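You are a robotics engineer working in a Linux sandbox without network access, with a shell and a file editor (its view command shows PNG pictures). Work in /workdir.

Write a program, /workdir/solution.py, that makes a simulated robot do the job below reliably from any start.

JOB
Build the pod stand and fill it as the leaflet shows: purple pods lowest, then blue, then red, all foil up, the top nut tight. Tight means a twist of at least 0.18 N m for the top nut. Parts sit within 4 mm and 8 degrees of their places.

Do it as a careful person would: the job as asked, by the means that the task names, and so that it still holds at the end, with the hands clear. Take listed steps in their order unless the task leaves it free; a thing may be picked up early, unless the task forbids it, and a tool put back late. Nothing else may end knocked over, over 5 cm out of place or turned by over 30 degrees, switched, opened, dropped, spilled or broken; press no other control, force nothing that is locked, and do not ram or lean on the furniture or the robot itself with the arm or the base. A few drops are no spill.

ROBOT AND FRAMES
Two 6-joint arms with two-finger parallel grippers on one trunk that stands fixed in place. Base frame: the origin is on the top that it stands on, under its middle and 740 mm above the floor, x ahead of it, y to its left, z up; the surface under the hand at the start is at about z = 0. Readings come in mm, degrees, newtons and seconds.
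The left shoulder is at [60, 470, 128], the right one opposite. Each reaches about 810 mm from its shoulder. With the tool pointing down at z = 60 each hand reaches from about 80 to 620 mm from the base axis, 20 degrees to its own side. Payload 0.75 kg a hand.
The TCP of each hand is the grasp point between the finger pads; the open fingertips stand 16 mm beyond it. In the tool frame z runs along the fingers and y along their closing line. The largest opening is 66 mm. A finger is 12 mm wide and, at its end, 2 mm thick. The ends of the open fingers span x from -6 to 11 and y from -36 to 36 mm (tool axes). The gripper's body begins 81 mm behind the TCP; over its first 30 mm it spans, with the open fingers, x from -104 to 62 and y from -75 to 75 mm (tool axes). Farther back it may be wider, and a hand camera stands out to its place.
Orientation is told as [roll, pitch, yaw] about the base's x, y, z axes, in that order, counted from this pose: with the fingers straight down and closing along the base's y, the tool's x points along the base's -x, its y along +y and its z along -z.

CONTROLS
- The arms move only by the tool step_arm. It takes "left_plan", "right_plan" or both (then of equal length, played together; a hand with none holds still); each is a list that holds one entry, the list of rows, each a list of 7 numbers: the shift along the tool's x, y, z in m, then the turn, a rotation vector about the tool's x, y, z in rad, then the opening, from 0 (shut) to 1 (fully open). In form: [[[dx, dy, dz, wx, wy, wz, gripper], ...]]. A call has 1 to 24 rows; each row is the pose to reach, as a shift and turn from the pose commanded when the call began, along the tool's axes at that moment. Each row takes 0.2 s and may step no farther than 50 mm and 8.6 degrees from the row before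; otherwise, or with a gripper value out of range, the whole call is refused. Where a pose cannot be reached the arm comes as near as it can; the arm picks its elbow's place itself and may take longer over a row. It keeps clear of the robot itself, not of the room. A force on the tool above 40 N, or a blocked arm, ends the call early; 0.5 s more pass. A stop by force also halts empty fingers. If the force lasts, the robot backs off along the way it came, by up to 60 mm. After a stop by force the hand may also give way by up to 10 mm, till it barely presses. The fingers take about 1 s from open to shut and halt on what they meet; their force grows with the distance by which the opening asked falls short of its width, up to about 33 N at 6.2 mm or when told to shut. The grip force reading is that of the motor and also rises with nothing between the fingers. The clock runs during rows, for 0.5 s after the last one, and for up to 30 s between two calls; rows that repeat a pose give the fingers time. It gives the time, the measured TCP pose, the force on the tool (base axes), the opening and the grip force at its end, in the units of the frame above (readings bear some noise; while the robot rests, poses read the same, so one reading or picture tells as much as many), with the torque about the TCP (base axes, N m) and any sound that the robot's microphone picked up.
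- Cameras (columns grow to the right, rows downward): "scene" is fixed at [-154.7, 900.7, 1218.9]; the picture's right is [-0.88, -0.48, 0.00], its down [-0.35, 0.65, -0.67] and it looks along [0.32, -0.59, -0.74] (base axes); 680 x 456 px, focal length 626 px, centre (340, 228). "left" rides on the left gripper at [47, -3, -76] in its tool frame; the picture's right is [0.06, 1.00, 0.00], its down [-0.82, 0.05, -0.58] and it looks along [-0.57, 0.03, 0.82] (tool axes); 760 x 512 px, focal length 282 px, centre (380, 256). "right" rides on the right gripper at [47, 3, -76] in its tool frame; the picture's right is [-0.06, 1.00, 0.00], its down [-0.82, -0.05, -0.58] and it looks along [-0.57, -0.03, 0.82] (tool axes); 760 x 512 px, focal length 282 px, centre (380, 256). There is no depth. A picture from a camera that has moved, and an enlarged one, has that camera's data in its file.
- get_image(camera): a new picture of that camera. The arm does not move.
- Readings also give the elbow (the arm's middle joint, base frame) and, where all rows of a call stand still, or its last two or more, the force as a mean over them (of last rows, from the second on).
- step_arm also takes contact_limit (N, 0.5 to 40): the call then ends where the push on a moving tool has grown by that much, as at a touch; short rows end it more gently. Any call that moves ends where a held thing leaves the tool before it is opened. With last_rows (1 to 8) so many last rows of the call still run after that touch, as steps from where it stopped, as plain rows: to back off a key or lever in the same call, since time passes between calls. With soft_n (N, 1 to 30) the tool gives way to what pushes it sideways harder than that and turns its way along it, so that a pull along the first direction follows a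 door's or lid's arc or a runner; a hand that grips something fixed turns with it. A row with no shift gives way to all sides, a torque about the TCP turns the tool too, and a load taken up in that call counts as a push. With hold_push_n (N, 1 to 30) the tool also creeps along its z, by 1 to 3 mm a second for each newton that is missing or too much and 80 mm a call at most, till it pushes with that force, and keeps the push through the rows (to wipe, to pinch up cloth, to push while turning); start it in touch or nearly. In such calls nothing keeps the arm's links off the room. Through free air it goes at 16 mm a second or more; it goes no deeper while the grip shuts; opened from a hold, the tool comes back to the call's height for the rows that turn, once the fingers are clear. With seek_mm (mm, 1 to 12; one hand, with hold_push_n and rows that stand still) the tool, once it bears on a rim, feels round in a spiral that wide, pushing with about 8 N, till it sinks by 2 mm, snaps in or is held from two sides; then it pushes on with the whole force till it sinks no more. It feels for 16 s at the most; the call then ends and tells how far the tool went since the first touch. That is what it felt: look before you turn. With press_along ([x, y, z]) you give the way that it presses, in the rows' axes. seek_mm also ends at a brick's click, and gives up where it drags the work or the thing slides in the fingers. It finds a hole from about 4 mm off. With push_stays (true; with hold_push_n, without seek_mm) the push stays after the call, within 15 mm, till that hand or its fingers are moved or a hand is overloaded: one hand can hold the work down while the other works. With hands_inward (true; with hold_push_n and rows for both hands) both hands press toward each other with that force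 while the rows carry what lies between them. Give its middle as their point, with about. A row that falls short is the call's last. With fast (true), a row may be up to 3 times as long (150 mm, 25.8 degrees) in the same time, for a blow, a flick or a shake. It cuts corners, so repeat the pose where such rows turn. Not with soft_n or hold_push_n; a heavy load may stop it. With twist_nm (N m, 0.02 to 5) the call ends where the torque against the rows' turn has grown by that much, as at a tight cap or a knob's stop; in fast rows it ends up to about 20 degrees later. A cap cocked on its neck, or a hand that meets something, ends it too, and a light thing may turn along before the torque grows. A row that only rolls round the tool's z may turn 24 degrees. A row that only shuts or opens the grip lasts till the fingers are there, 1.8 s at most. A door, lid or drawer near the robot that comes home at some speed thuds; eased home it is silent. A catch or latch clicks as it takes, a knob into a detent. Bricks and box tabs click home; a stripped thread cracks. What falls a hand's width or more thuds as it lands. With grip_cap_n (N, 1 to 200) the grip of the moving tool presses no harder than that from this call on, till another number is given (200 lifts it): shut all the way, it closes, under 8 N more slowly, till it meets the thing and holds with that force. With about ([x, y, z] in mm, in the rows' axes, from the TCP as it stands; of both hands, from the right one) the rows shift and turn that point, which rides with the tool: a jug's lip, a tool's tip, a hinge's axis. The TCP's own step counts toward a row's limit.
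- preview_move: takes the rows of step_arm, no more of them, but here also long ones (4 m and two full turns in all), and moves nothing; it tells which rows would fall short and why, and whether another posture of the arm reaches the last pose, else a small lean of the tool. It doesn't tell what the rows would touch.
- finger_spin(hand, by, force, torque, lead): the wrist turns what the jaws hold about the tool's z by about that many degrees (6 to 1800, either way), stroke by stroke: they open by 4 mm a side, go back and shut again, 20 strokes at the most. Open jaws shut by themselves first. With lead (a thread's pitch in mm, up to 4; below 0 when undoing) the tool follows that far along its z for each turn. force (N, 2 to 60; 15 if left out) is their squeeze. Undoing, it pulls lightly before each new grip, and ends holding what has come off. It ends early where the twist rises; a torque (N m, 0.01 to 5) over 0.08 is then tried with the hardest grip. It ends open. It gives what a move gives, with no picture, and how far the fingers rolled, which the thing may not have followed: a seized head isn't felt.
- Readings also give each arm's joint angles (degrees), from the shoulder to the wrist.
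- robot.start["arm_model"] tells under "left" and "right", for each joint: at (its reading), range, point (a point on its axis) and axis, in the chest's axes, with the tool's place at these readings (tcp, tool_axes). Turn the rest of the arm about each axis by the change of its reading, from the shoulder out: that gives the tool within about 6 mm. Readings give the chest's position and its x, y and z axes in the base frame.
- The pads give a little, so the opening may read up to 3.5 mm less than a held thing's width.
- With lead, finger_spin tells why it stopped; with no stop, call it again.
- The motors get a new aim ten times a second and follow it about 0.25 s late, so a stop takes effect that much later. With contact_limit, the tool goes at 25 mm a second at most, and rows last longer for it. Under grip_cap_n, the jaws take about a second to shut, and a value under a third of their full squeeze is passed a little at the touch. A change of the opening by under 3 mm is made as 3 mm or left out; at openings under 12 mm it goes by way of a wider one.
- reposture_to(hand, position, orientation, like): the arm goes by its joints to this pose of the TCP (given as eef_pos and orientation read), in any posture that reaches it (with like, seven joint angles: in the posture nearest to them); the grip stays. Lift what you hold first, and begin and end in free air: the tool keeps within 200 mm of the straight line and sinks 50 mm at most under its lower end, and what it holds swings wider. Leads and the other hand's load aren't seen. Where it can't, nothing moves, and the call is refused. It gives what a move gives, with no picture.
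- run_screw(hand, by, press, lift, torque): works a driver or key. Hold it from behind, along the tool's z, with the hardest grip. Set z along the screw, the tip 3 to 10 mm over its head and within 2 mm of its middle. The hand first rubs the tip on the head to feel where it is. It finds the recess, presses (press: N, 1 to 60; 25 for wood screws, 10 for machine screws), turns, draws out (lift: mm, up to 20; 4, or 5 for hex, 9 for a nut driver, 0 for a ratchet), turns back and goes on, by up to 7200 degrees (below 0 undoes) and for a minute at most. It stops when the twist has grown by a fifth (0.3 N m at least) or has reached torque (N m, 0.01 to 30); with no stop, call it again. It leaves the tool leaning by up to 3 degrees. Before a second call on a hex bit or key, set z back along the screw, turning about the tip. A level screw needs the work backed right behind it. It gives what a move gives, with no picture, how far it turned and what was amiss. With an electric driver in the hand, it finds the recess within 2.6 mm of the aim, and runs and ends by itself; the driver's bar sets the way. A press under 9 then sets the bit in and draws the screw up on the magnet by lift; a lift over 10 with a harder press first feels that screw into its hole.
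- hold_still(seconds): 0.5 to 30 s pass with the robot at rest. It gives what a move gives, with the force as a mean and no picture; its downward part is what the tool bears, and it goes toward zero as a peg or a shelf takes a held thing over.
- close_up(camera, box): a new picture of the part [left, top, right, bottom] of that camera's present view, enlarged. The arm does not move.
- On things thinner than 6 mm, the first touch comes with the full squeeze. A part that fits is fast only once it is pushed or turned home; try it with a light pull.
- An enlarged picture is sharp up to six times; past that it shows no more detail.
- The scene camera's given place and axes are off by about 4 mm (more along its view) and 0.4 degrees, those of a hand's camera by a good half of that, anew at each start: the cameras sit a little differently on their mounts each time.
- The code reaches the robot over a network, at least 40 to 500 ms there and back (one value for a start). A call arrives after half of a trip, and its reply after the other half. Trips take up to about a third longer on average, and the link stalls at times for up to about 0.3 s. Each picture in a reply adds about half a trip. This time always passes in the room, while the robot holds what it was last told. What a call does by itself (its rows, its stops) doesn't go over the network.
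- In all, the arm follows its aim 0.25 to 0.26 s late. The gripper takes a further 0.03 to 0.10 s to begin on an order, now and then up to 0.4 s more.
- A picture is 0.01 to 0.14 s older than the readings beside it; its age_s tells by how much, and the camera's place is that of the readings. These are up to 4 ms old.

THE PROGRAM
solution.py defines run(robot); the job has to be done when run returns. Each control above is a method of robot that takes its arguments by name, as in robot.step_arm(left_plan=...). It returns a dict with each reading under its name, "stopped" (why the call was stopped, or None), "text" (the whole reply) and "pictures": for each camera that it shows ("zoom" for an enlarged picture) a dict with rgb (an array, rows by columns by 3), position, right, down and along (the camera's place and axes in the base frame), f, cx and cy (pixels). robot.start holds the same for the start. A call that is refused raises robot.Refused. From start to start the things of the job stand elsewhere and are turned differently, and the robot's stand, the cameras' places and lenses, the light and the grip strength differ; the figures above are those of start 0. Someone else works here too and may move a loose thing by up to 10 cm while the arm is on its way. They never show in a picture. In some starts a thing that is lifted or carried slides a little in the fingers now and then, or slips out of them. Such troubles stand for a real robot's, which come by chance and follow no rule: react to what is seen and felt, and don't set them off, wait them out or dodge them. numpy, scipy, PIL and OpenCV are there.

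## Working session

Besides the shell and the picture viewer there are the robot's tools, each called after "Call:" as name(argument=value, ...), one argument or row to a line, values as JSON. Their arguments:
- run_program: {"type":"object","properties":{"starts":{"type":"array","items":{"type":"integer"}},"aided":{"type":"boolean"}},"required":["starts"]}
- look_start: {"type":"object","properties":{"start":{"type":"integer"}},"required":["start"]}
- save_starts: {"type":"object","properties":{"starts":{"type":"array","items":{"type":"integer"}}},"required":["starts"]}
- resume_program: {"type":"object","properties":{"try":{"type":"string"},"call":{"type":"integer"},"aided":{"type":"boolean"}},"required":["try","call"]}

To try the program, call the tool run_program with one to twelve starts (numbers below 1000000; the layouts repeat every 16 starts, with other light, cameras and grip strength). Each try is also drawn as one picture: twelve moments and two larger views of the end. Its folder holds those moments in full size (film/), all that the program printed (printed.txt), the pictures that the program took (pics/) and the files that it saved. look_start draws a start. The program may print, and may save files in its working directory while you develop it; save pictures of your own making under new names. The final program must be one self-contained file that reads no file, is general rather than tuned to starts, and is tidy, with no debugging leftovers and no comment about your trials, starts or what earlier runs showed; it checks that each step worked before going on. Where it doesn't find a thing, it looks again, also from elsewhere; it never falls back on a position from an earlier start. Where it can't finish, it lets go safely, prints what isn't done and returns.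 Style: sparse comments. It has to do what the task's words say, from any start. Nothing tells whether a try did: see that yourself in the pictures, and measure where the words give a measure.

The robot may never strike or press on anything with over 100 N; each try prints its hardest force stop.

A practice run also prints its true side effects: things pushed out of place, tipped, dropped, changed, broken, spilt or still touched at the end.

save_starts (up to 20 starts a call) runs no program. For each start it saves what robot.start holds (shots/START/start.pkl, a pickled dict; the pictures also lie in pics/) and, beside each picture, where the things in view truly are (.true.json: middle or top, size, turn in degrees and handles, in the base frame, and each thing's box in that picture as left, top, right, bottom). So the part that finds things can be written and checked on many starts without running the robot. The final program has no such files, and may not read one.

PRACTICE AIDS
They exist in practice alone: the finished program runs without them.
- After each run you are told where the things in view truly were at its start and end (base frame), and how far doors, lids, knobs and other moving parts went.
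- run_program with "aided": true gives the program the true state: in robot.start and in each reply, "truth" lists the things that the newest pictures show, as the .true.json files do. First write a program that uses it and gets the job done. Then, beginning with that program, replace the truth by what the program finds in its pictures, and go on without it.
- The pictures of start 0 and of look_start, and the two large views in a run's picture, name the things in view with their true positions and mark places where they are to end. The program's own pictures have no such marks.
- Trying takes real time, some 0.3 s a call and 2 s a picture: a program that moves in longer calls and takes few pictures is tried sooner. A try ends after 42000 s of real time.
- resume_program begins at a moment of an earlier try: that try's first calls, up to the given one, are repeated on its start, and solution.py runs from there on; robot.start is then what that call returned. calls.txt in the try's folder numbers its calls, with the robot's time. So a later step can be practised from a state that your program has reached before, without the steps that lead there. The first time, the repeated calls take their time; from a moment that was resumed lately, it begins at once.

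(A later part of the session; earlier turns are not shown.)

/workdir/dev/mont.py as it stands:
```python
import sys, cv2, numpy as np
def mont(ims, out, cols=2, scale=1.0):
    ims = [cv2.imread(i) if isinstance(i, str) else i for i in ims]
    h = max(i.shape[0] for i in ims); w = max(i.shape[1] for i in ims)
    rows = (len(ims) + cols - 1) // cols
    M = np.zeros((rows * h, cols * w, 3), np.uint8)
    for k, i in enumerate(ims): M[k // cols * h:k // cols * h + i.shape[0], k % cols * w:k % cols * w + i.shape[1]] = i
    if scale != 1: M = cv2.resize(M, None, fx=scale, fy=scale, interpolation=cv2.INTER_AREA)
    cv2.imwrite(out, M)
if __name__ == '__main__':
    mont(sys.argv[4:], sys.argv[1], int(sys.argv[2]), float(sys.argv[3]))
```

View /tmp/a.png

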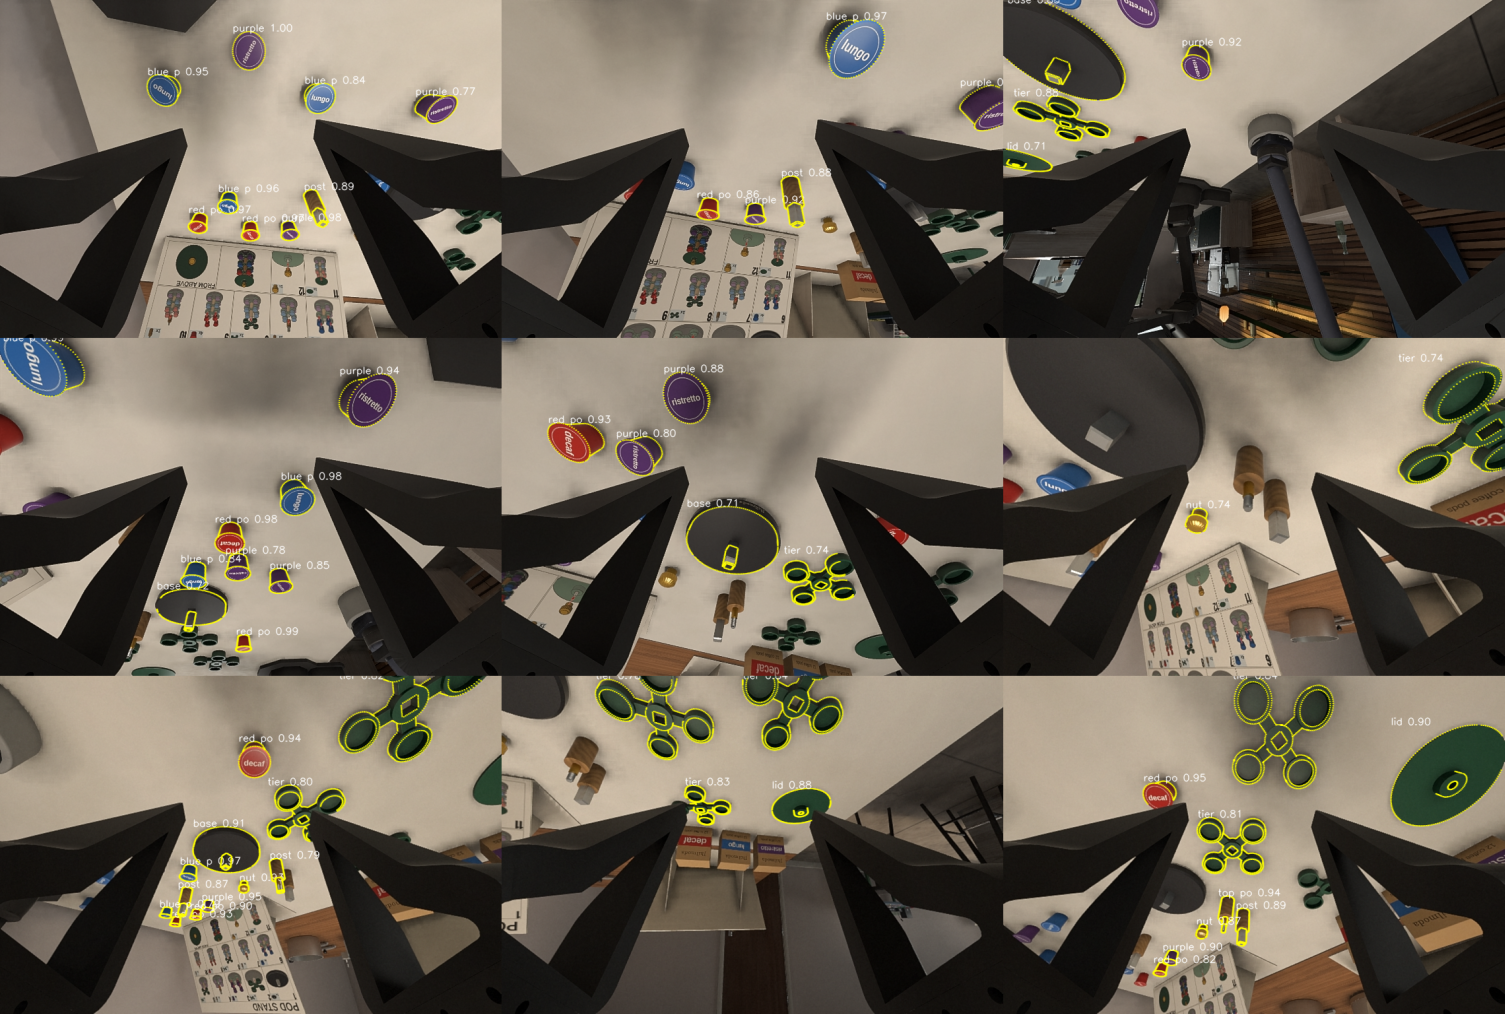

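```bash
cd /workdir && ls -la . src dev runs && cat src/10_geom.py
```

```text
.:
total 44
drwxr-xr-x  8 agent agent 4096 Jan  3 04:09 .
drwxr-xr-x 22 root  root  4096 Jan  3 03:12 ..
drwxr-xr-x  2 agent agent 4096 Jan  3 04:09 dev
drwxr-xr-x  2 agent agent 4096 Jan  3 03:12 pics
drwxr-xr-x 13 agent agent 4096 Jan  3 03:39 runs
drwxr-xr-x 18 agent agent 4096 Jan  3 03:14 shots
-rw-r--r--  1 agent agent 4952 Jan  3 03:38 solution.py
drwxr-xr-x  2 agent agent 4096 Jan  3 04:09 src
drwxr-xr-x  3 agent agent 4096 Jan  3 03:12 start0

dev:
total 96
drwxr-xr-x 2 agent agent 4096 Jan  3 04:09 .
drwxr-xr-x 8 agent agent 4096 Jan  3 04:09 ..
-rw-r--r-- 1 agent agent 4687 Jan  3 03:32 cal1.py
-rw-r--r-- 1 agent agent 2198 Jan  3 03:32 cal2.py
-rw-r--r-- 1 agent agent 1339 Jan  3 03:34 cal3.py
-rw-r--r-- 1 agent agent 1191 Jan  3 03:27 col.py
-rw-r--r-- 1 agent agent  966 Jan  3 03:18 e1.py
-rw-r--r-- 1 agent agent  998 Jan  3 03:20 e2.py
-rw-r--r-- 1 agent agent 1273 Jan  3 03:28 e3.py
-rw-r--r-- 1 agent agent 1546 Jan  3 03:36 e4.py
-rw-r--r-- 1 agent agent 1420 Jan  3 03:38 e5.py
-rw-r--r-- 1 agent agent 1214 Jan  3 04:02 fr.py
-rw-r--r-- 1 agent agent 1195 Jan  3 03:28 kin0.py
-rw-r--r-- 1 agent agent 2337 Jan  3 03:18 lib0.py
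-rw-r--r-- 1 agent agent 4689 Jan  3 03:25 m1.py
-rw-r--r-- 1 agent agent 4593 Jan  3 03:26 m2.py
-rw-r--r-- 1 agent agent  631 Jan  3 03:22 meas.py
-rw-r--r-- 1 agent agent  638 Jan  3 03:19 mont.py
-rw-r--r-- 1 agent agent 5597 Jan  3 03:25 shape0.py
-rw-r--r-- 1 agent agent 1235 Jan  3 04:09 tv.py

runs:
total 52
drwxr-xr-x 13 agent agent 4096 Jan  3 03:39 .
drwxr-xr-x  8 agent agent 4096 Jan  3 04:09 ..
drwxr-xr-x  3 agent agent 4096 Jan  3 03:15 002_start1
drwxr-xr-x  4 agent agent 4096 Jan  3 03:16 003_start2
drwxr-xr-x  4 agent agent 4096 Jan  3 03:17 004_start2
drwxr-xr-x  4 agent agent 4096 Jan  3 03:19 005_start2
drwxr-xr-x  4 agent agent 4096 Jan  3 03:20 006_start13
drwxr-xr-x  4 agent agent 4096 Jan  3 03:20 006_start2
drwxr-xr-x  4 agent agent 4096 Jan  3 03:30 007_start0
drwxr-xr-x  4 agent agent 4096 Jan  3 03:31 007_start5
drwxr-xr-x  4 agent agent 4096 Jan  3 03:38 008_start2
drwxr-xr-x  4 agent agent 4096 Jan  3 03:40 009_start0
drwxr-xr-x  4 agent agent 4096 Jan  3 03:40 009_start7

src:
total 32
drwxr-xr-x 2 agent agent  4096 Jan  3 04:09 .
drwxr-xr-x 8 agent agent  4096 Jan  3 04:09 ..
-rw-r--r-- 1 agent agent 11021 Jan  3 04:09 10_geom.py
-rw-r--r-- 1 agent agent 11719 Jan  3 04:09 20_vision.py
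"""Builds the pod stand and fills it, guided by the two hand cameras.

Lengths are in mm, angles in rad, poses are 4x4 matrices in the base frame.
"""
import cv2
import numpy as np
from scipy.ndimage import gaussian_filter1d
from scipy.spatial import ConvexHull
from scipy.spatial.transform import Rotation

DEG = np.pi / 180
QUARTER = np.pi / 2
UP = np.array([0.0, 0.0, 1.0])
TOOL_DOWN = np.diag([-1.0, 1.0, -1.0])


class Trouble(Exception):
    """A step did not work."""


# ---------------------------------------------------------------- geometry

def unit(v):
    return v / np.maximum(np.linalg.norm(v, axis=-1, keepdims=True), 1e-12)


def ry(a):
    c, s = np.cos(a), np.sin(a)
    return np.array([[c, 0, s], [0, 1, 0], [-s, 0, c]])


def rz(a):
    c, s = np.cos(a), np.sin(a)
    return np.array([[c, -s, 0], [s, c, 0], [0, 0, 1]])


def turn(vector):
    return cv2.Rodrigues(np.array(vector, float))[0]


def turn_of(R):
    return Rotation.from_matrix(R).as_rotvec()


def pose(p=(0, 0, 0), R=None):
    T = np.eye(4)
    T[:3, 3] = p
    if R is not None:
        T[:3, :3] = R
    return T


def inverse(T):
    return pose(-T[:3, :3].T @ T[:3, 3], T[:3, :3].T)


def carry(T, points):
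    return np.asarray(points, float) @ T[:3, :3].T + T[:3, 3]


def nudged(T, shift=(0, 0, 0), spin=(0, 0, 0)):
    return pose(T[:3, 3] + shift, turn(spin) @ T[:3, :3])


def raised(T, dz):
    return pose(T[:3, 3] + dz * UP, T[:3, :3])


def difference(T, reference):
    return np.r_[T[:3, 3] - reference[:3, 3], turn_of(T[:3, :3] @ reference[:3, :3].T)]


def apart(A, B):
    return float(np.hypot(*(A[:2, 3] - B[:2, 3])))


def wrap(a, period=2 * np.pi):
    return (a + period / 2) % period - period / 2


def yaw_of(T):
    return np.arctan2(T[1, 0] - T[0, 1], T[0, 0] + T[1, 1])


def lean_of(T):
    return np.arccos(np.clip(T[2, 2], -1, 1))


def standing(x, y, z=0.0, yaw=0.0):
    return pose((x, y, z), rz(yaw))


def hand_pose(p, heading, tilt):
    """Fingers close level and point down, leaning by tilt towards the heading."""
    return pose(p, rz(heading) @ ry(-tilt) @ TOOL_DOWN)


def spread(shift, spin, axes=None):
    """Covariance of a pose from its standard deviations along and about three axes."""
    B = np.kron(np.eye(2), np.eye(3) if axes is None else axes)
    return B @ np.diag(np.r_[np.ones(3) * shift, np.ones(3) * spin] ** 2) @ B.T


# ---------------------------------------------------------------- shapes

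class Shape:
    """The edges that a thing shows and the convex solids that hide what is behind it."""

    def __init__(self):
        self.solids, self.cones, self.edges = [], [], []
        self.table = None
        self.middle, self.radius = np.zeros(3), 0.0
        self.corners = np.zeros((0, 3))

    def hull(self, points):
        points = np.array(points, float)
        planes = np.unique(ConvexHull(points).equations.round(4), axis=0)
        middle = points.mean(0)
        radius = np.linalg.norm(points - middle, axis=1).max()
        self.solids.append((planes[:, :3], -planes[:, 3] - 0.06, middle, radius))
        self.corners = np.vstack([self.corners, points])
        self.middle = (self.corners.min(0) + self.corners.max(0)) / 2
        self.radius = np.linalg.norm(self.corners - self.middle, axis=1).max()
        return self

    def _edge(self, points, tangents, face_a, face_b, length, crease, colour):
        n = len(points)
        vectors = [np.broadcast_to(v, (n, 3)) for v in (points, tangents, face_a, face_b)]
        self.edges.append(np.column_stack(vectors + [np.full(n, v) for v in (length, crease, colour)]))

    def _line(self, a, b, face_a, face_b, crease, colour):
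        length = np.linalg.norm(b - a)
        n = max(2, int(length / 1.5))
        points = a + (np.arange(1, n + 1) / (n + 1))[:, None] * (b - a)
        self._edge(points, unit(b - a), face_a, face_b, length / n, crease, colour)

    def lathe(self, profile, colour, at=(0, 0), creases=(), skip=()):
        """A round body; the profile (radius, z) runs from the foot up the outside and inwards."""
        profile = np.array(profile, float)
        origin = np.array([at[0], at[1], 0.0])
        along = unit(np.diff(profile, axis=0))
        normals = np.c_[along[:, 1], -along[:, 0]]
        for i in range(1, len(profile) - 1):
            r, z = profile[i]
            if i not in skip and (along[i - 1] @ normals[i] > 0 or i in creases):
                n = int(24 + 2 * r)
                out = ring(1, 0, n)
                a, b = (k[0] * out + k[1] * UP for k in normals[i - 1:i + 1])
                self._edge(origin + ring(r, z, n), np.cross(UP, out), a, b, 2 * np.pi * r / n, i in creases, colour)
        for (r0, z0), (r1, z1) in zip(profile, profile[1:]):
            if z1 > z0:
                self.hull(origin + np.vstack([ring(r0, z0, 24), ring(r1, z1, 24)]))
            if z1 > z0 + 3.5:
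                self.cones.append((origin, r0, z0, r1, z1, colour))
        return self

    def block(self, levels, colour, at=(0, 0), yaw=0.0, creases=()):
        """A four-sided body; levels are (half length, half width, z) from the foot up."""
        T = standing(at[0], at[1], 0, yaw)
        rims = [carry(T, [(a, -b, z), (a, b, z), (-a, b, z), (-a, -b, z)]) for a, b, z in levels]
        sides = [unit(np.cross(np.roll(A, -1, 0) - A, B - A)) for A, B in zip(rims, rims[1:])]
        faces = [np.tile(-UP, (4, 1))] + sides + [np.tile(UP, (4, 1))]
        for k in range(4):
            self._line(rims[0][k], rims[1][k], sides[0][k], sides[0][k - 1], False, colour)
            for i, rim in enumerate(rims):
                self._line(rim[k - 1], rim[k], faces[i][k - 1], faces[i + 1][k - 1], i in creases, colour)
        return self.hull(np.vstack(rims))

    def square_hole(self, half, z, face):
        for k in range(4):
            a, b = carry(standing(0, 0, z, k * QUARTER), [(half, -half, 0), (half, half, 0)])
            self._line(a, b, face, face, True, PLAIN)
        return self

    def outline(self, eye):
        """Rows of (point, tangent, outward direction, length, colour) that can be seen from eye."""
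        if self.table is None:
            self.table = np.vstack(self.edges)
        t = self.table
        front_a, front_b = (((eye - t[:, :3]) * t[:, k:k + 3]).sum(1) > 0 for k in (6, 9))
        rim = front_a != front_b
        rows = np.column_stack([t[:, :6], t[:, 6:9] + t[:, 9:12], t[:, 12], np.where(rim, t[:, 14], PLAIN)])
        rows = [rows[rim | (front_a & (t[:, 13] > 0))]]
        for origin, r0, z0, r1, z1, colour in self.cones:
            v = eye - origin
            k = (r0 + (r1 - r0) * (v[2] - z0) / (z1 - z0)) / max(np.hypot(v[0], v[1]), 1e-6)
            n = int((z1 - z0) / 1.5)
            for side in (-1, 1) if abs(k) < 1 else ():
                out = rz(np.arctan2(v[1], v[0]) + side * np.arccos(k))[:, 0]
                a, b = origin + r0 * out + z0 * UP, origin + r1 * out + z1 * UP
                points = a + (np.arange(1, n + 1) / (n + 1))[:, None] * (b - a)
                rows.append(np.column_stack([points, np.tile(np.r_[unit(b - a), out, 1.5, colour], (n, 1))]))
        rows = np.vstack(rows)
        return rows[~self.hides(eye, rows[:, :3])]

    def hides(self, eye, points):
        hidden = np.zeros(len(points), bool)
        rays = points - eye
        directions = unit(rays)
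        for normals, offsets, middle, radius in self.solids:
            w = middle - eye
            near = np.flatnonzero((w @ w - (directions @ w) ** 2 < radius ** 2) & ~hidden)
            if len(near):
                rate = rays[near] @ normals.T
                t = (offsets - normals @ eye) / np.where(np.abs(rate) < 1e-9, 1e-9, rate)
                hidden[near] = np.where(rate < 0, t, 0).max(1) < np.where(rate >= 0, t, 1).min(1)
        return hidden


def ring(radius, z, n):
    a = (np.arange(n) + 0.5) * 2 * np.pi / n
    return np.c_[radius * np.cos(a), radius * np.sin(a), np.full(n, float(z))]


PLAIN, PURPLE, BLUE, RED, GREEN, WOOD, BRASS, DARK = range(8)
CUPS = [48 * rz(k * QUARTER)[:, 0] for k in range(4)]


def with_peg(shape, z):
    return shape.block([(7, 7, z), (7, 7, z + 28.5), (5.5, 5.5, z + 30)], PLAIN, creases=(1, 2))


def pod_shape(colour):
    return Shape().lathe([(0, 0), (14.1, 0), (17.4, 25.8), (19, 25.8), (19, 27), (0, 27)], colour)


def tier_shape():
    shape = Shape().lathe([(0, 0), (16, 0), (16, 14), (0, 14)], GREEN).square_hole(7.3, 14, UP)
    cup = [(0, 0), (19, 0), (20, 1), (20, 12.5), (19, 13.5), (16.3, 13.5), (16.3, 4)]
    for k, at in enumerate(CUPS):
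        shape.lathe(cup, GREEN, at, creases=(5,))
        shape.block([(8, 7, 0), (8, 7, 9)], GREEN, at * 22 / 48, k * QUARTER)
    return shape


def post_body():
    return Shape().lathe([(0, 0), (14, 0), (14, 44), (0, 44)], WOOD).square_hole(7.3, 0, -UP)


def top_post_shape():
    shape = post_body().lathe([(0, 44), (4.8, 44), (4.8, 59), (0, 59)], BRASS)
    return shape.lathe([(0, 59), (3.8, 59), (3.8, 72.3), (3.1, 73), (0, 73)], PLAIN)


class Kind:
    def __init__(self, name, colour, count, shape, drums, square=False):
        self.name, self.colour, self.count, self.shape, self.square = name, colour, count, shape, square
        self.drums = np.array(drums, float)  # upright cylinders (x, y, radius, top) that enclose it
        self.height = self.drums[:, 3].max()
        self.radius = (np.hypot(self.drums[:, 0], self.drums[:, 1]) + self.drums[:, 2]).max()


PODS = [Kind(name + " pod", colour, 4, pod_shape(colour), [(0, 0, 19, 27)])
        for name, colour in (("purple", PURPLE), ("blue", BLUE), ("red", RED))]
BASE = Kind("base", DARK, 1, with_peg(Shape().lathe([(0, 0), (68, 0), (68, 13), (65, 16), (0, 16)], DARK), 16),
            [(0, 0, 68, 16), (0, 0, 10, 46)], True)
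TIER = Kind("tier", GREEN, 3, tier_shape(), [(0, 0, 16, 14)] + [(c[0], c[1], 20, 14) for c in CUPS], True)
POST = Kind("post", WOOD, 2, with_peg(post_body(), 44), [(0, 0, 14, 44), (0, 0, 10, 74)], True)
TOP_POST = Kind("top post", WOOD, 1, top_post_shape(), [(0, 0, 14, 44), (0, 0, 5, 73)])
LID = Kind("lid", GREEN, 1, Shape().lathe([(0, 0), (68, 0), (68, 3), (16, 3), (16, 15), (5.5, 15), (5.5, 0)],
                                          GREEN, creases=(5,)), [(0, 0, 68, 3), (0, 0, 16, 15)])
NUT = Kind("nut", BRASS, 1, Shape().lathe([(0, 0), (9, 0), (9, 14), (12.4, 14), (12.4, 22.4), (9.7, 25.4), (0, 25.4)],
                                          BRASS), [(0, 0, 12.5, 25.4)])
KINDS = [BASE, TIER, LID, POST, TOP_POST, NUT] + PODS


def finger_shape(width):
    """Both fingers and their carriages in the tool frame, a little oversize."""
    blade = [(x * a, y, z) for x in (-1, 1) for a, y, z in
             ((8, 0, 17.5), (8, 4, 17.5), (16, 25, -25), (19, 0, -58), (19, 37, -58))]
    carriage = [(x, y, z) for x in (-30, 30) for y in (0, 50) for z in (-50, -81)]
    shape = Shape()
    for side in (-1, 1):
        for points in (blade, carriage):
            shape.hull((np.array(points) + (0, width / 2 + 0.5, 0)) * (1, side, 1))
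    return shape
```

```bash
cd /workdir && cat src/20_vision.py && cat dev/tv.py
```

```text
# ---------------------------------------------------------------- vision

# hue, its tolerance, least saturation and least chroma, once the table has been made white
PAINTS = {PURPLE: (272, 24, 0.10, 0.07), BLUE: (216, 22, 0.12, 0.10), RED: (0, 14, 0.16, 0.13),
          GREEN: (148, 35, 0.11, 0.03), WOOD: (29, 11, 0.24, 0.07), BRASS: (44, 9, 0.40, 0.12)}
EDGE_MIX = np.array([[0.33, 0.34, 0.33], [1.0, -1.0, 0.0], [-0.45, -0.45, 0.9]], np.float32).T
TABLE = (30, 660, -570, 600)


def table_colour(rgb):
    pixels = rgb[::4, ::4].reshape(-1, 3).astype(np.float32)
    light = pixels.sum(1)
    pale = pixels.min(1) > 0.55 * pixels.max(1)
    chosen = pale & (light >= np.percentile(light, 60))
    return np.median(pixels[chosen] if chosen.any() else pixels, 0)


class Fit:
    """Where a thing was seen: good is the share of its visible outline that the picture bears out."""

    def __init__(self, kind, T, cov=None, good=0.0, seen=0.0, size=0.0):
        self.kind, self.T, self.cov, self.good, self.seen, self.size = kind, T, cov, good, seen, size


class View:
    """One picture with the pose of its camera and the fingers that stand before it."""

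    def __init__(self, picture, white):
        self.f, self.centre = picture["f"], np.array([picture["cx"], picture["cy"]])
        axes = np.array([picture[k] for k in ("right", "down", "along")]).T
        self.T = self.told = pose(picture["position"], Rotation.from_matrix(axes).as_matrix())
        self.rgb = picture["rgb"]
        self.white = white
        self.size = np.array(self.rgb.shape[1::-1])
        self.fingers = []
        self.cache = {}

    def layer(self, key):
        if key not in self.cache:
            self.cache[key] = self._make(key)
        return self.cache[key]

    def _make(self, key):
        if key == "edges":
            return (self.rgb / self.white).astype(np.float32) @ EDGE_MIX
        if key == "hsv":
            smooth = cv2.GaussianBlur((self.rgb / self.white).astype(np.float32), (0, 0), 1.0)
            return cv2.cvtColor(smooth, cv2.COLOR_RGB2HSV)
        h, s, v = np.moveaxis(self.layer("hsv"), 2, 0)
        if key == DARK:
            return ((v < 0.56) & (s * v < 0.09)).astype(np.float32)
        hue, tolerance, saturation, chroma = PAINTS[key]
        return ((np.abs(wrap(h - hue, 360)) < tolerance) & (s > saturation) & (s * v > chroma)).astype(np.float32)

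    def project(self, points):
        q = carry(inverse(self.T), points)
        return self.f * q[..., :2] / np.maximum(q[..., 2:], 1.0) + self.centre, q[..., 2]

    def on_level(self, uv, z):
        ray = self.T[:3, :3] @ np.r_[(uv - self.centre) / self.f, 1]
        return self.T[:3, 3] + ray * (z - self.T[2, 3]) / min(ray[2], -1e-3)

    def shows(self, points, others=()):
        uv, depth = self.project(points)
        shown = (depth > 15) & (uv > 4).all(1) & (uv < self.size - 4).all(1)
        for shape, T in self.fingers + list(others):
            back = inverse(T)
            shown[shown] = ~shape.hides(carry(back, self.T[:3, 3]), carry(back, points[shown]))
        return shown

    def _sample(self, key, uv):
        x, y = (np.ascontiguousarray(uv[..., k] - 0.5, np.float32) for k in (0, 1))
        return cv2.remap(self.layer(key), x, y, cv2.INTER_LINEAR, borderMode=cv2.BORDER_REPLICATE)

    def edges_near(self, uv, normal, colours, reach):
        """Along each normal: offset and strength of the best edge, and how well its colour agrees."""
        step, blur = max(0.5, reach / 16), max(1.0, reach / 7)
        n = int((reach + 3 * blur + 2) / step)
        offsets = np.arange(-n, n + 1) * step
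        line = uv[:, None] + offsets[:, None] * normal[:, None]
        beside = 1.2 * blur * normal[:, None, ::-1] * (1, -1)
        profile = sum(self._sample("edges", line + k * beside) for k in (-1, 0, 1)) / 3
        slope = np.linalg.norm(gaussian_filter1d(profile, blur / step, axis=1, order=1), axis=2) * blur / step
        light = gaussian_filter1d(profile[..., 0], 2 * blur / step, axis=1)
        agreement = np.full(slope.shape, 0.5, np.float32)
        gap = int(round(2.2 * blur / step))
        for colour in set(colours) - {PLAIN}:
            rows = colours == colour
            paint = gaussian_filter1d(self._sample(colour, line[rows]), blur / step, axis=1)
            inside, outside = np.roll(paint, gap, 1), np.roll(paint, -gap, 1)
            agreement[rows] = inside * (1 - 0.6 * outside)
        strength = slope / (0.25 + light)
        peak = (slope >= np.roll(slope, 1, 1)) & (slope > np.roll(slope, -1, 1)) & (np.abs(offsets) <= reach)
        score = peak * np.sqrt(strength) * (0.12 + agreement) * np.exp(-0.8 * (offsets / reach) ** 2)
        k, i = np.arange(len(uv)), score.argmax(1).clip(1, 2 * n - 1)
        a, b, c = slope[k, i - 1], slope[k, i], slope[k, i + 1]
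        offset = offsets[i] + step * np.clip(0.5 * (a - c) / np.minimum(a - 2 * b + c, -1e-9), -1, 1)
        return offset, np.where(peak[k, i], strength[k, i], 0), agreement[k, i]

    def in_front(self, kind, T, others):
        eye = self.T[:3, 3]
        ray = carry(T, kind.shape.middle) - eye
        width = np.arcsin(min(1, 1.3 * kind.shape.radius / np.linalg.norm(ray)))
        for shape, S in others:
            other = carry(S, shape.middle) - eye
            if np.arccos(np.clip(unit(ray) @ unit(other), -1, 1)) < width + np.arcsin(
                    min(1, shape.radius / np.linalg.norm(other))):
                yield shape, S

    def fit(self, kind, guess, prior, within, others=()):
        """Lays the outline of a thing onto the picture's edges, searching within so many mm of the guess."""
        others = list(self.in_front(kind, guess, others))
        eye, stiffness, T = self.T[:3, 3], np.linalg.inv(prior), guess
        scale = self.f / np.linalg.norm(carry(T, kind.shape.middle) - eye)
        finest = max(1.6, 0.5 * scale)
        reaches = [r for r in within * scale * 0.65 ** np.arange(12) if r > finest] + [finest] * 3
        for reach in reaches:
            rows = kind.shape.outline(carry(inverse(T), eye))
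            points = carry(T, rows[:, :3])
            shown = self.shows(points, others)
            if shown.sum() < 10:
                return Fit(kind, T)
            seen = rows[shown, 9].sum() / rows[:, 9].sum()
            rows, points = rows[shown], points[shown]
            uv, depth = self.project(points)
            tangent, outward = (self.project(points + 0.01 * rows[:, k:k + 3] @ T[:3, :3].T)[0] - uv for k in (3, 6))
            normal = unit(tangent)[:, ::-1] * (1, -1)
            normal[(normal * outward).sum(1) < 0] *= -1
            pixels = np.linalg.norm(tangent, axis=1) * 100 * rows[:, 9]
            offset, strength, agreement = self.edges_near(uv, normal, rows[:, 10].astype(int), reach)
            weight = np.minimum(pixels / 3, 1.5) * np.minimum(strength / 0.08, 1) ** 2 * np.minimum(0.2 + 2 * agreement, 1)
            weight *= np.where(rows[:, 2] < 1.5, 0.4, 1) / max(0.5, reach / 3) ** 2
            push = np.c_[normal, -(normal * (uv - self.centre)).sum(1) / self.f] @ self.T[:3, :3].T
            push *= (self.f / depth)[:, None]
            J = np.c_[push, np.cross(points - T[:3, 3], push)]
            pull, change = stiffness @ difference(T, guess), np.zeros(6)
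            for width in (1.0, 0.6, 0.4, 0.3):
                w = weight / (1 + ((offset - J @ change) / (width * reach)) ** 2) ** 2
                H = J.T @ (J * w[:, None]) + stiffness
                change = np.linalg.solve(H, J.T @ (w * offset) - pull)
            T = nudged(T, change[:3], change[3:])
        borne_out = (np.abs(offset - J @ change) < 0.6 * finest) & (strength > 0.015) & (agreement > 0.2)
        return Fit(kind, T, np.linalg.inv(H), pixels[borne_out].sum() / pixels.sum(), seen, pixels.sum())

    def fit_any_yaw(self, kind, guess, prior, within, others=()):
        fits = [self.fit(kind, nudged(guess, spin=UP * yaw), prior, within, others)
                for yaw in np.arange(0, 90, 18) * DEG]
        return max(fits, key=lambda fit: fit.good)

    def blobs(self, colour, z, area):
        """Places on the table where patches of a colour show at about the given area in mm2."""
        mask = cv2.morphologyEx(self.layer(colour).astype(np.uint8), cv2.MORPH_CLOSE, np.ones((5, 5), np.uint8))
        _, _, stats, centres = cv2.connectedComponentsWithStats(mask)
        for pixels, uv in zip(stats[1:, cv2.CC_STAT_AREA], centres[1:] + 0.5):
            if pixels > 50:
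                p = self.on_level(uv, z)
                ray = p - self.T[:3, 3]
                size = pixels * (ray @ self.T[:3, 2]) ** 3 / np.linalg.norm(ray) / self.f ** 2
                if on_table(p) and 0.3 * area < size < 3 * area:
                    yield p

    def footprints(self, kind):
        """Poses at which the footprint of a flat thing matches its colour, seen from above."""
        step, reach = 3, 26
        x, y = np.meshgrid(np.arange(TABLE[0] - 60, TABLE[1] + 60, step), np.arange(TABLE[2], TABLE[3] + 60, step),
                           indexing="ij")
        points = np.c_[x.ravel(), y.ravel(), np.full(x.size, 0.6 * kind.drums[0, 3])]
        shown = self.shows(points).reshape(x.shape).astype(np.float32)
        paint = self._sample(kind.colour, self.project(points)[0].reshape(x.shape + (2,))) * shown
        u, v = np.mgrid[-reach:reach + 1, -reach:reach + 1] * step
        scores = []
        yaws = np.arange(0, 90, 7.5) * DEG if kind is TIER else [0.0]
        for yaw in yaws:
            discs = zip(kind.drums[:, :2] @ rz(yaw)[:2, :2].T, kind.drums[:, 2])
            distance = np.min([np.hypot(u - c[0], v - c[1]) - r for c, r in discs], 0)
            score = 0
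            for sign, zone in ((1, distance < 0), (-1, (distance > 3) & (distance < 14))):
                kernel = (zone / zone.sum()).astype(np.float32)
                painted, visible = (cv2.filter2D(a, -1, kernel, borderType=cv2.BORDER_CONSTANT) for a in (paint, shown))
                score = score + sign * painted / np.maximum(visible, 0.6)
            scores.append(score)
        best, which = np.max(scores, 0), np.argmax(scores, 0)
        for _ in range(kind.count + 1):
            i = np.unravel_index(best.argmax(), best.shape)
            if best[i] < 0.5:
                break
            if on_table((x[i], y[i])):
                yield standing(x[i], y[i], 0, yaws[which[i]])
            best[np.hypot(x - x[i], y - y[i]) < 80] = 0

    def find(self, slack, kinds=KINDS):
        """All the things that stand on the table; slack scales the doubt about the camera's pose."""
        prior = spread((15, 15, 1.0 * slack), (0.3 * DEG * slack, 0.3 * DEG * slack, 10 * DEG))
        fits = []
        for kind in kinds:
            if kind in (BASE, TIER, LID):
                guesses = self.footprints(kind)
            else:
                z, area = {WOOD: (25, 950), BRASS: (16, 520)}.get(kind.colour, (19, 1300))
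                guesses = [standing(p[0], p[1]) for p in self.blobs(kind.colour, z, area)]
            for guess in guesses:
                fit = self.fit(kind, guess, prior, 9)
                if kind in (BASE, POST) and fit.good > 0.4:
                    fit = self.fit_any_yaw(kind, fit.T, prior, 2.5)
                if fit.good > 0.68 and fit.seen > 0.55 and fit.size > 45:
                    fits.append(fit)
        kept = []
        for fit in sorted(fits, key=lambda fit: -fit.good):
            if all(apart(fit.T, other.T) > 20 for other in kept):
                kept.append(fit)
        return kept


def on_table(p):
    x0, x1, y0, y1 = TABLE
    return x0 < p[0] < x1 and y0 < p[1] < y1 and (p[0] < 580 or p[1] > -90) and np.hypot(p[0] - 60, abs(p[1]) - 470) > 100
import sys,pickle,time,glob; sys.path.insert(0,'/workdir/dev')
from mont import mont
for f in sorted(glob.glob('/workdir/src/[12]*.py')): exec(compile(open(f).read(),f,'exec'))
np.set_printoptions(suppress=True,precision=2,linewidth=200)
def draw(v,fits,text=True):
    im=np.ascontiguousarray(v.rgb[...,::-1])
    for f in fits:
        r=f.kind.shape.outline(carry(inverse(f.T),v.T[:3,3])); P=carry(f.T,r[:,:3]); P=P[v.shows(P)]
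        uv=v.project(P)[0]
        for p in uv-.5: cv2.circle(im,(int(p[0]*16),int(p[1]*16)),8,(0,255,255),-1,cv2.LINE_AA,4)
        if text and len(uv): cv2.putText(im,f'{f.kind.name[:6]} {f.good:.2f}',tuple(int(a) for a in uv.min(0)),0,.5,(255,255,255),1,cv2.LINE_AA)
    return im
if __name__=='__main__':
    L=pickle.load(open('runs/007_start0/log.pkl','rb')); o=[]
    for t,r in [x for x in L if x[0]=='cal'][::4]:
        h=list(r['pictures'])[0]; p=r['pictures'][h]; v=View(p,table_colour(p['rgb']))
        v.fingers=[(finger_shape(66),pose(r[h+'_eef_pos'],Rotation.from_euler('xyz',r[h+'_orientation'],degrees=True).as_matrix()@TOOL_DOWN))]
        t0=time.time(); fits=v.find(15); print(len(fits),round(time.time()-t0,2),end='; '); o.append(draw(v,fits))
    mont(o[1:10],'/tmp/a.png',3,.66)
```

```bash
cd /workdir && cat dev/lib0.py dev/kin0.py dev/mont.py && cat dev/cal3.py && cat dev/meas.py
```

```text
import json, pickle, time
import numpy as np
from scipy.spatial.transform import Rotation as Rot
R0 = np.diag([-1., 1., -1.])
def rot(rpy): return Rot.from_euler('xyz', rpy, degrees=True).as_matrix() @ R0
def ypose(yaw, tilt=0): return Rot.from_euler('ZY', [yaw, -tilt], degrees=True).as_matrix() @ R0
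class B:
    def __init__(s, robot):
        s.r = robot; s.st = dict(robot.start); s.log = [('start', dict(robot.start))]; s.g = {'left': 1., 'right': 1.}
    def note(s, tag, r):
        s.st.update(r); d = dict(s.st); d['pictures'] = r.get('pictures', {}); d.pop('arm_model', None); s.log.append((tag, d)); return r
    def pose(s, h): return np.array(s.st[h + '_eef_pos']), rot(s.st[h + '_orientation'])
    def rel(s, h, dw, ww=(0, 0, 0), hold=1, step=35, tag='move', **kw):
        p0, Rm = s.pose(h)
        d = Rm.T @ np.array(dw, float); w = Rm.T @ np.array(ww, float)
        n = int(max(np.linalg.norm(d) / step, np.degrees(np.linalg.norm(w)) / 7.5) + 1)
        if n + hold > 24:
            s.rel(h, np.array(dw) / 2, np.array(ww) / 2, 0, step, tag, **kw)
            return s.rel(h, np.array(dw) / 2, np.array(ww) / 2, hold, step, tag, **kw)
        rows = [list(d / 1000 * min(1, (i + 1) / n)) + list(w * min(1, (i + 1) / n)) + [s.g[h]] for i in range(n + hold)]
        r = s.r.step_arm(**{h + '_plan': [rows]}, **kw)
        if r['stopped'] or 'out of reach' in r['text']: print('  !!', r['stopped'], [l for l in r['text'].split('\n') if 'reach' in l])
        return s.note(tag, r)
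    def move(s, h, p, R, n=1, **kw):
        for i in range(n):
            p0, Rm = s.pose(h)
            r = s.rel(h, np.array(p) - p0, Rot.from_matrix(R @ Rm.T).as_rotvec(), **kw)
        return r
    def grip(s, h, g, **kw):
        s.g[h] = g
        return s.note('grip', s.r.step_arm(**{h + '_plan': [[[0, 0, 0, 0, 0, 0, g]] * 2]}, **kw))
    def img(s, c, tag='img'): return s.note(tag, s.r.get_image(camera=c))['pictures'][c]
    def zoom(s, c, box, tag='zoom'): return s.note(tag, s.r.close_up(camera=c, box=[int(b) for b in box]))['pictures']['zoom']
    def show(s, h, t=''): print(t, h, s.st[h + '_eef_pos'], s.st[h + '_orientation'], 'F', s.st[h + '_force'], 'M', s.st[h + '_moment'], 'w', s.st[h + '_grip_width'], s.st[h + '_grasp_force'], 't', s.st['time_s'])
    def save(s): pickle.dump(s.log, open('log.pkl', 'wb'))
UPPER, FORE, HAND, BEND = 305.94, 300.0, 199.7, np.radians(11.31)
def rz(a):
    c, s = np.cos(a), np.sin(a); return np.array([[c, -s, 0], [s, c, 0], [0, 0, 1.]])
def ry(a):
    c, s = np.cos(a), np.sin(a); return np.array([[c, 0, s], [0, 1., 0], [-s, 0, c]])
SH = {'left': np.array([60., 470, 128]), 'right': np.array([60., -470, 128])}
def qof(h, ja):
    q = np.radians(np.delete(ja, 2)); return q * ([-1, 1, 1, -1, 1, -1] if h == 'left' else 1)
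def fk(h, q):
    A = rz(q[0]); e = SH[h] + A @ ry(q[1] + BEND)[:, 2] * UPPER; B = A @ ry(q[1] + q[2]); w = e + B[:, 2] * FORE
    R = B @ rz(q[3]) @ ry(q[4]) @ rz(q[5]); return w + HAND * R[:, 2], R, e
def ik(h, p, R):
    w = p - HAND * R[:, 2] - SH[h]; d = np.linalg.norm(w)
    if d > UPPER + FORE - 1 or d < 60: return None
    q0 = np.arctan2(w[1], w[0]); lean = np.arctan2(np.hypot(w[0], w[1]), w[2])
    a = np.arccos((UPPER**2 + d * d - FORE**2) / (2 * UPPER * d)); b = np.arccos((FORE**2 + d * d - UPPER**2) / (2 * FORE * d))
    q1 = lean - a - BEND; q2 = lean + b - q1; M = (rz(q0) @ ry(q1 + q2)).T @ R
    return np.array([q0, q1, q2, np.arctan2(M[1, 2], M[0, 2]), np.arccos(np.clip(M[2, 2], -1, 1)), np.arctan2(M[2, 1], -M[2, 0])])
import sys, cv2, numpy as np
def mont(ims, out, cols=2, scale=1.0):
    ims = [cv2.imread(i) if isinstance(i, str) else i for i in ims]
    h = max(i.shape[0] for i in ims); w = max(i.shape[1] for i in ims)
    rows = (len(ims) + cols - 1) // cols
    M = np.zeros((rows * h, cols * w, 3), np.uint8)
    for k, i in enumerate(ims): M[k // cols * h:k // cols * h + i.shape[0], k % cols * w:k % cols * w + i.shape[1]] = i
    if scale != 1: M = cv2.resize(M, None, fx=scale, fy=scale, interpolation=cv2.INTER_AREA)
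    cv2.imwrite(out, M)
if __name__ == '__main__':
    mont(sys.argv[4:], sys.argv[1], int(sys.argv[2]), float(sys.argv[3]))
import sys; sys.path.insert(0,'/workdir/dev')
from cal2 import *
def pred2(h,s,x):
    q=qof(h,s['q']); p,R,e=fk(h,q); p2,R2,e2=fk(h,q+x[:6]+x[20:26]*grav(q)); w=p2-HAND*R2[:,2]
    p2=p2+x[12:15]+unit(e2-SH[h])*x[15]+unit(w-e2)*x[16]+x[17]*(p-fk(h,q+x[:6])[0])
    D=R2@R.T; pc=p2+D@(s['p0']-p)+R2@x[6:9]; Rc=s['R0']@D.T@Rot.from_rotvec(R2@x[9:12]).as_matrix().T
    T=Rot.from_rotvec([x[18],x[19],0]).as_matrix()
    return SH[h]+T@(pc-SH[h]),Rc@T.T
def err2(h,s,x):
    pc,Rc=pred2(h,s,x); return np.r_[s['p']-pc,Rot.from_matrix(s['R'].T@Rc).as_rotvec()]
D=pickle.load(open('/tmp/cal2.pkl','rb'))
for (run,h),res in D.items():
  res=[s for s in res if s['n']>=6]
  Ls=[np.linalg.cholesky(np.linalg.inv(s['C']+np.diag([.5**2]*3+[.001**2]*3))).T for s in res]
  print(run,h)
  for name,on in (('base',[12,13,14]),('len',[15,16]),('shrink',[17]),('base+tilt',[12,13,14,18,19]),('base+grav',[12,13,14,21,22,23,24])):
    pri=np.r_[[.05]*6,[3]*3,[.006]*3,[20]*3,5,5,1,.02,.02,[.01]*6]; m=np.zeros(26); m[:12]=1; m[on]=1
    r=least_squares(lambda x:np.r_[np.concatenate([L@err2(h,s,x*m) for s,L in zip(res,Ls)]),x/pri],np.zeros(26),loss='soft_l1',x_scale=pri); x=r.x*m
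    E=np.array([err2(h,s,x) for s in res]); E[:,3:]*=57.3
    print('  ',name,round(r.cost),np.degrees(x[:6]),x[6:9],x[on]*np.where(np.array(on)>17,57.3,1),'rms',E.std(0))
import json, cv2, numpy as np, sys
sys.path.insert(0,'/workdir/dev')
class Cam:
    def __init__(s, p):
        s.pos=np.array(p['position'],float); R=np.array([p['right'],p['down'],p['along']],float)
        u,_,v=np.linalg.svd(R); s.R=u@v; s.f=p['f']; s.c=np.array([p['cx'],p['cy']]); s.img=p['rgb']
    def proj(s,P):
        Q=(np.asarray(P,float)-s.pos)@s.R.T; return s.f*Q[...,:2]/Q[...,2:]+s.c
    def back(s,uv,z):
        d=np.append((np.array(uv,float)-s.c)/s.f,1)@s.R; return s.pos+d*(z-s.pos[2])/d[2]
def load(path):
    p=json.load(open(path+'.json')); p['rgb']=cv2.imread(path+'.png')[...,::-1].copy(); return Cam(p)
```

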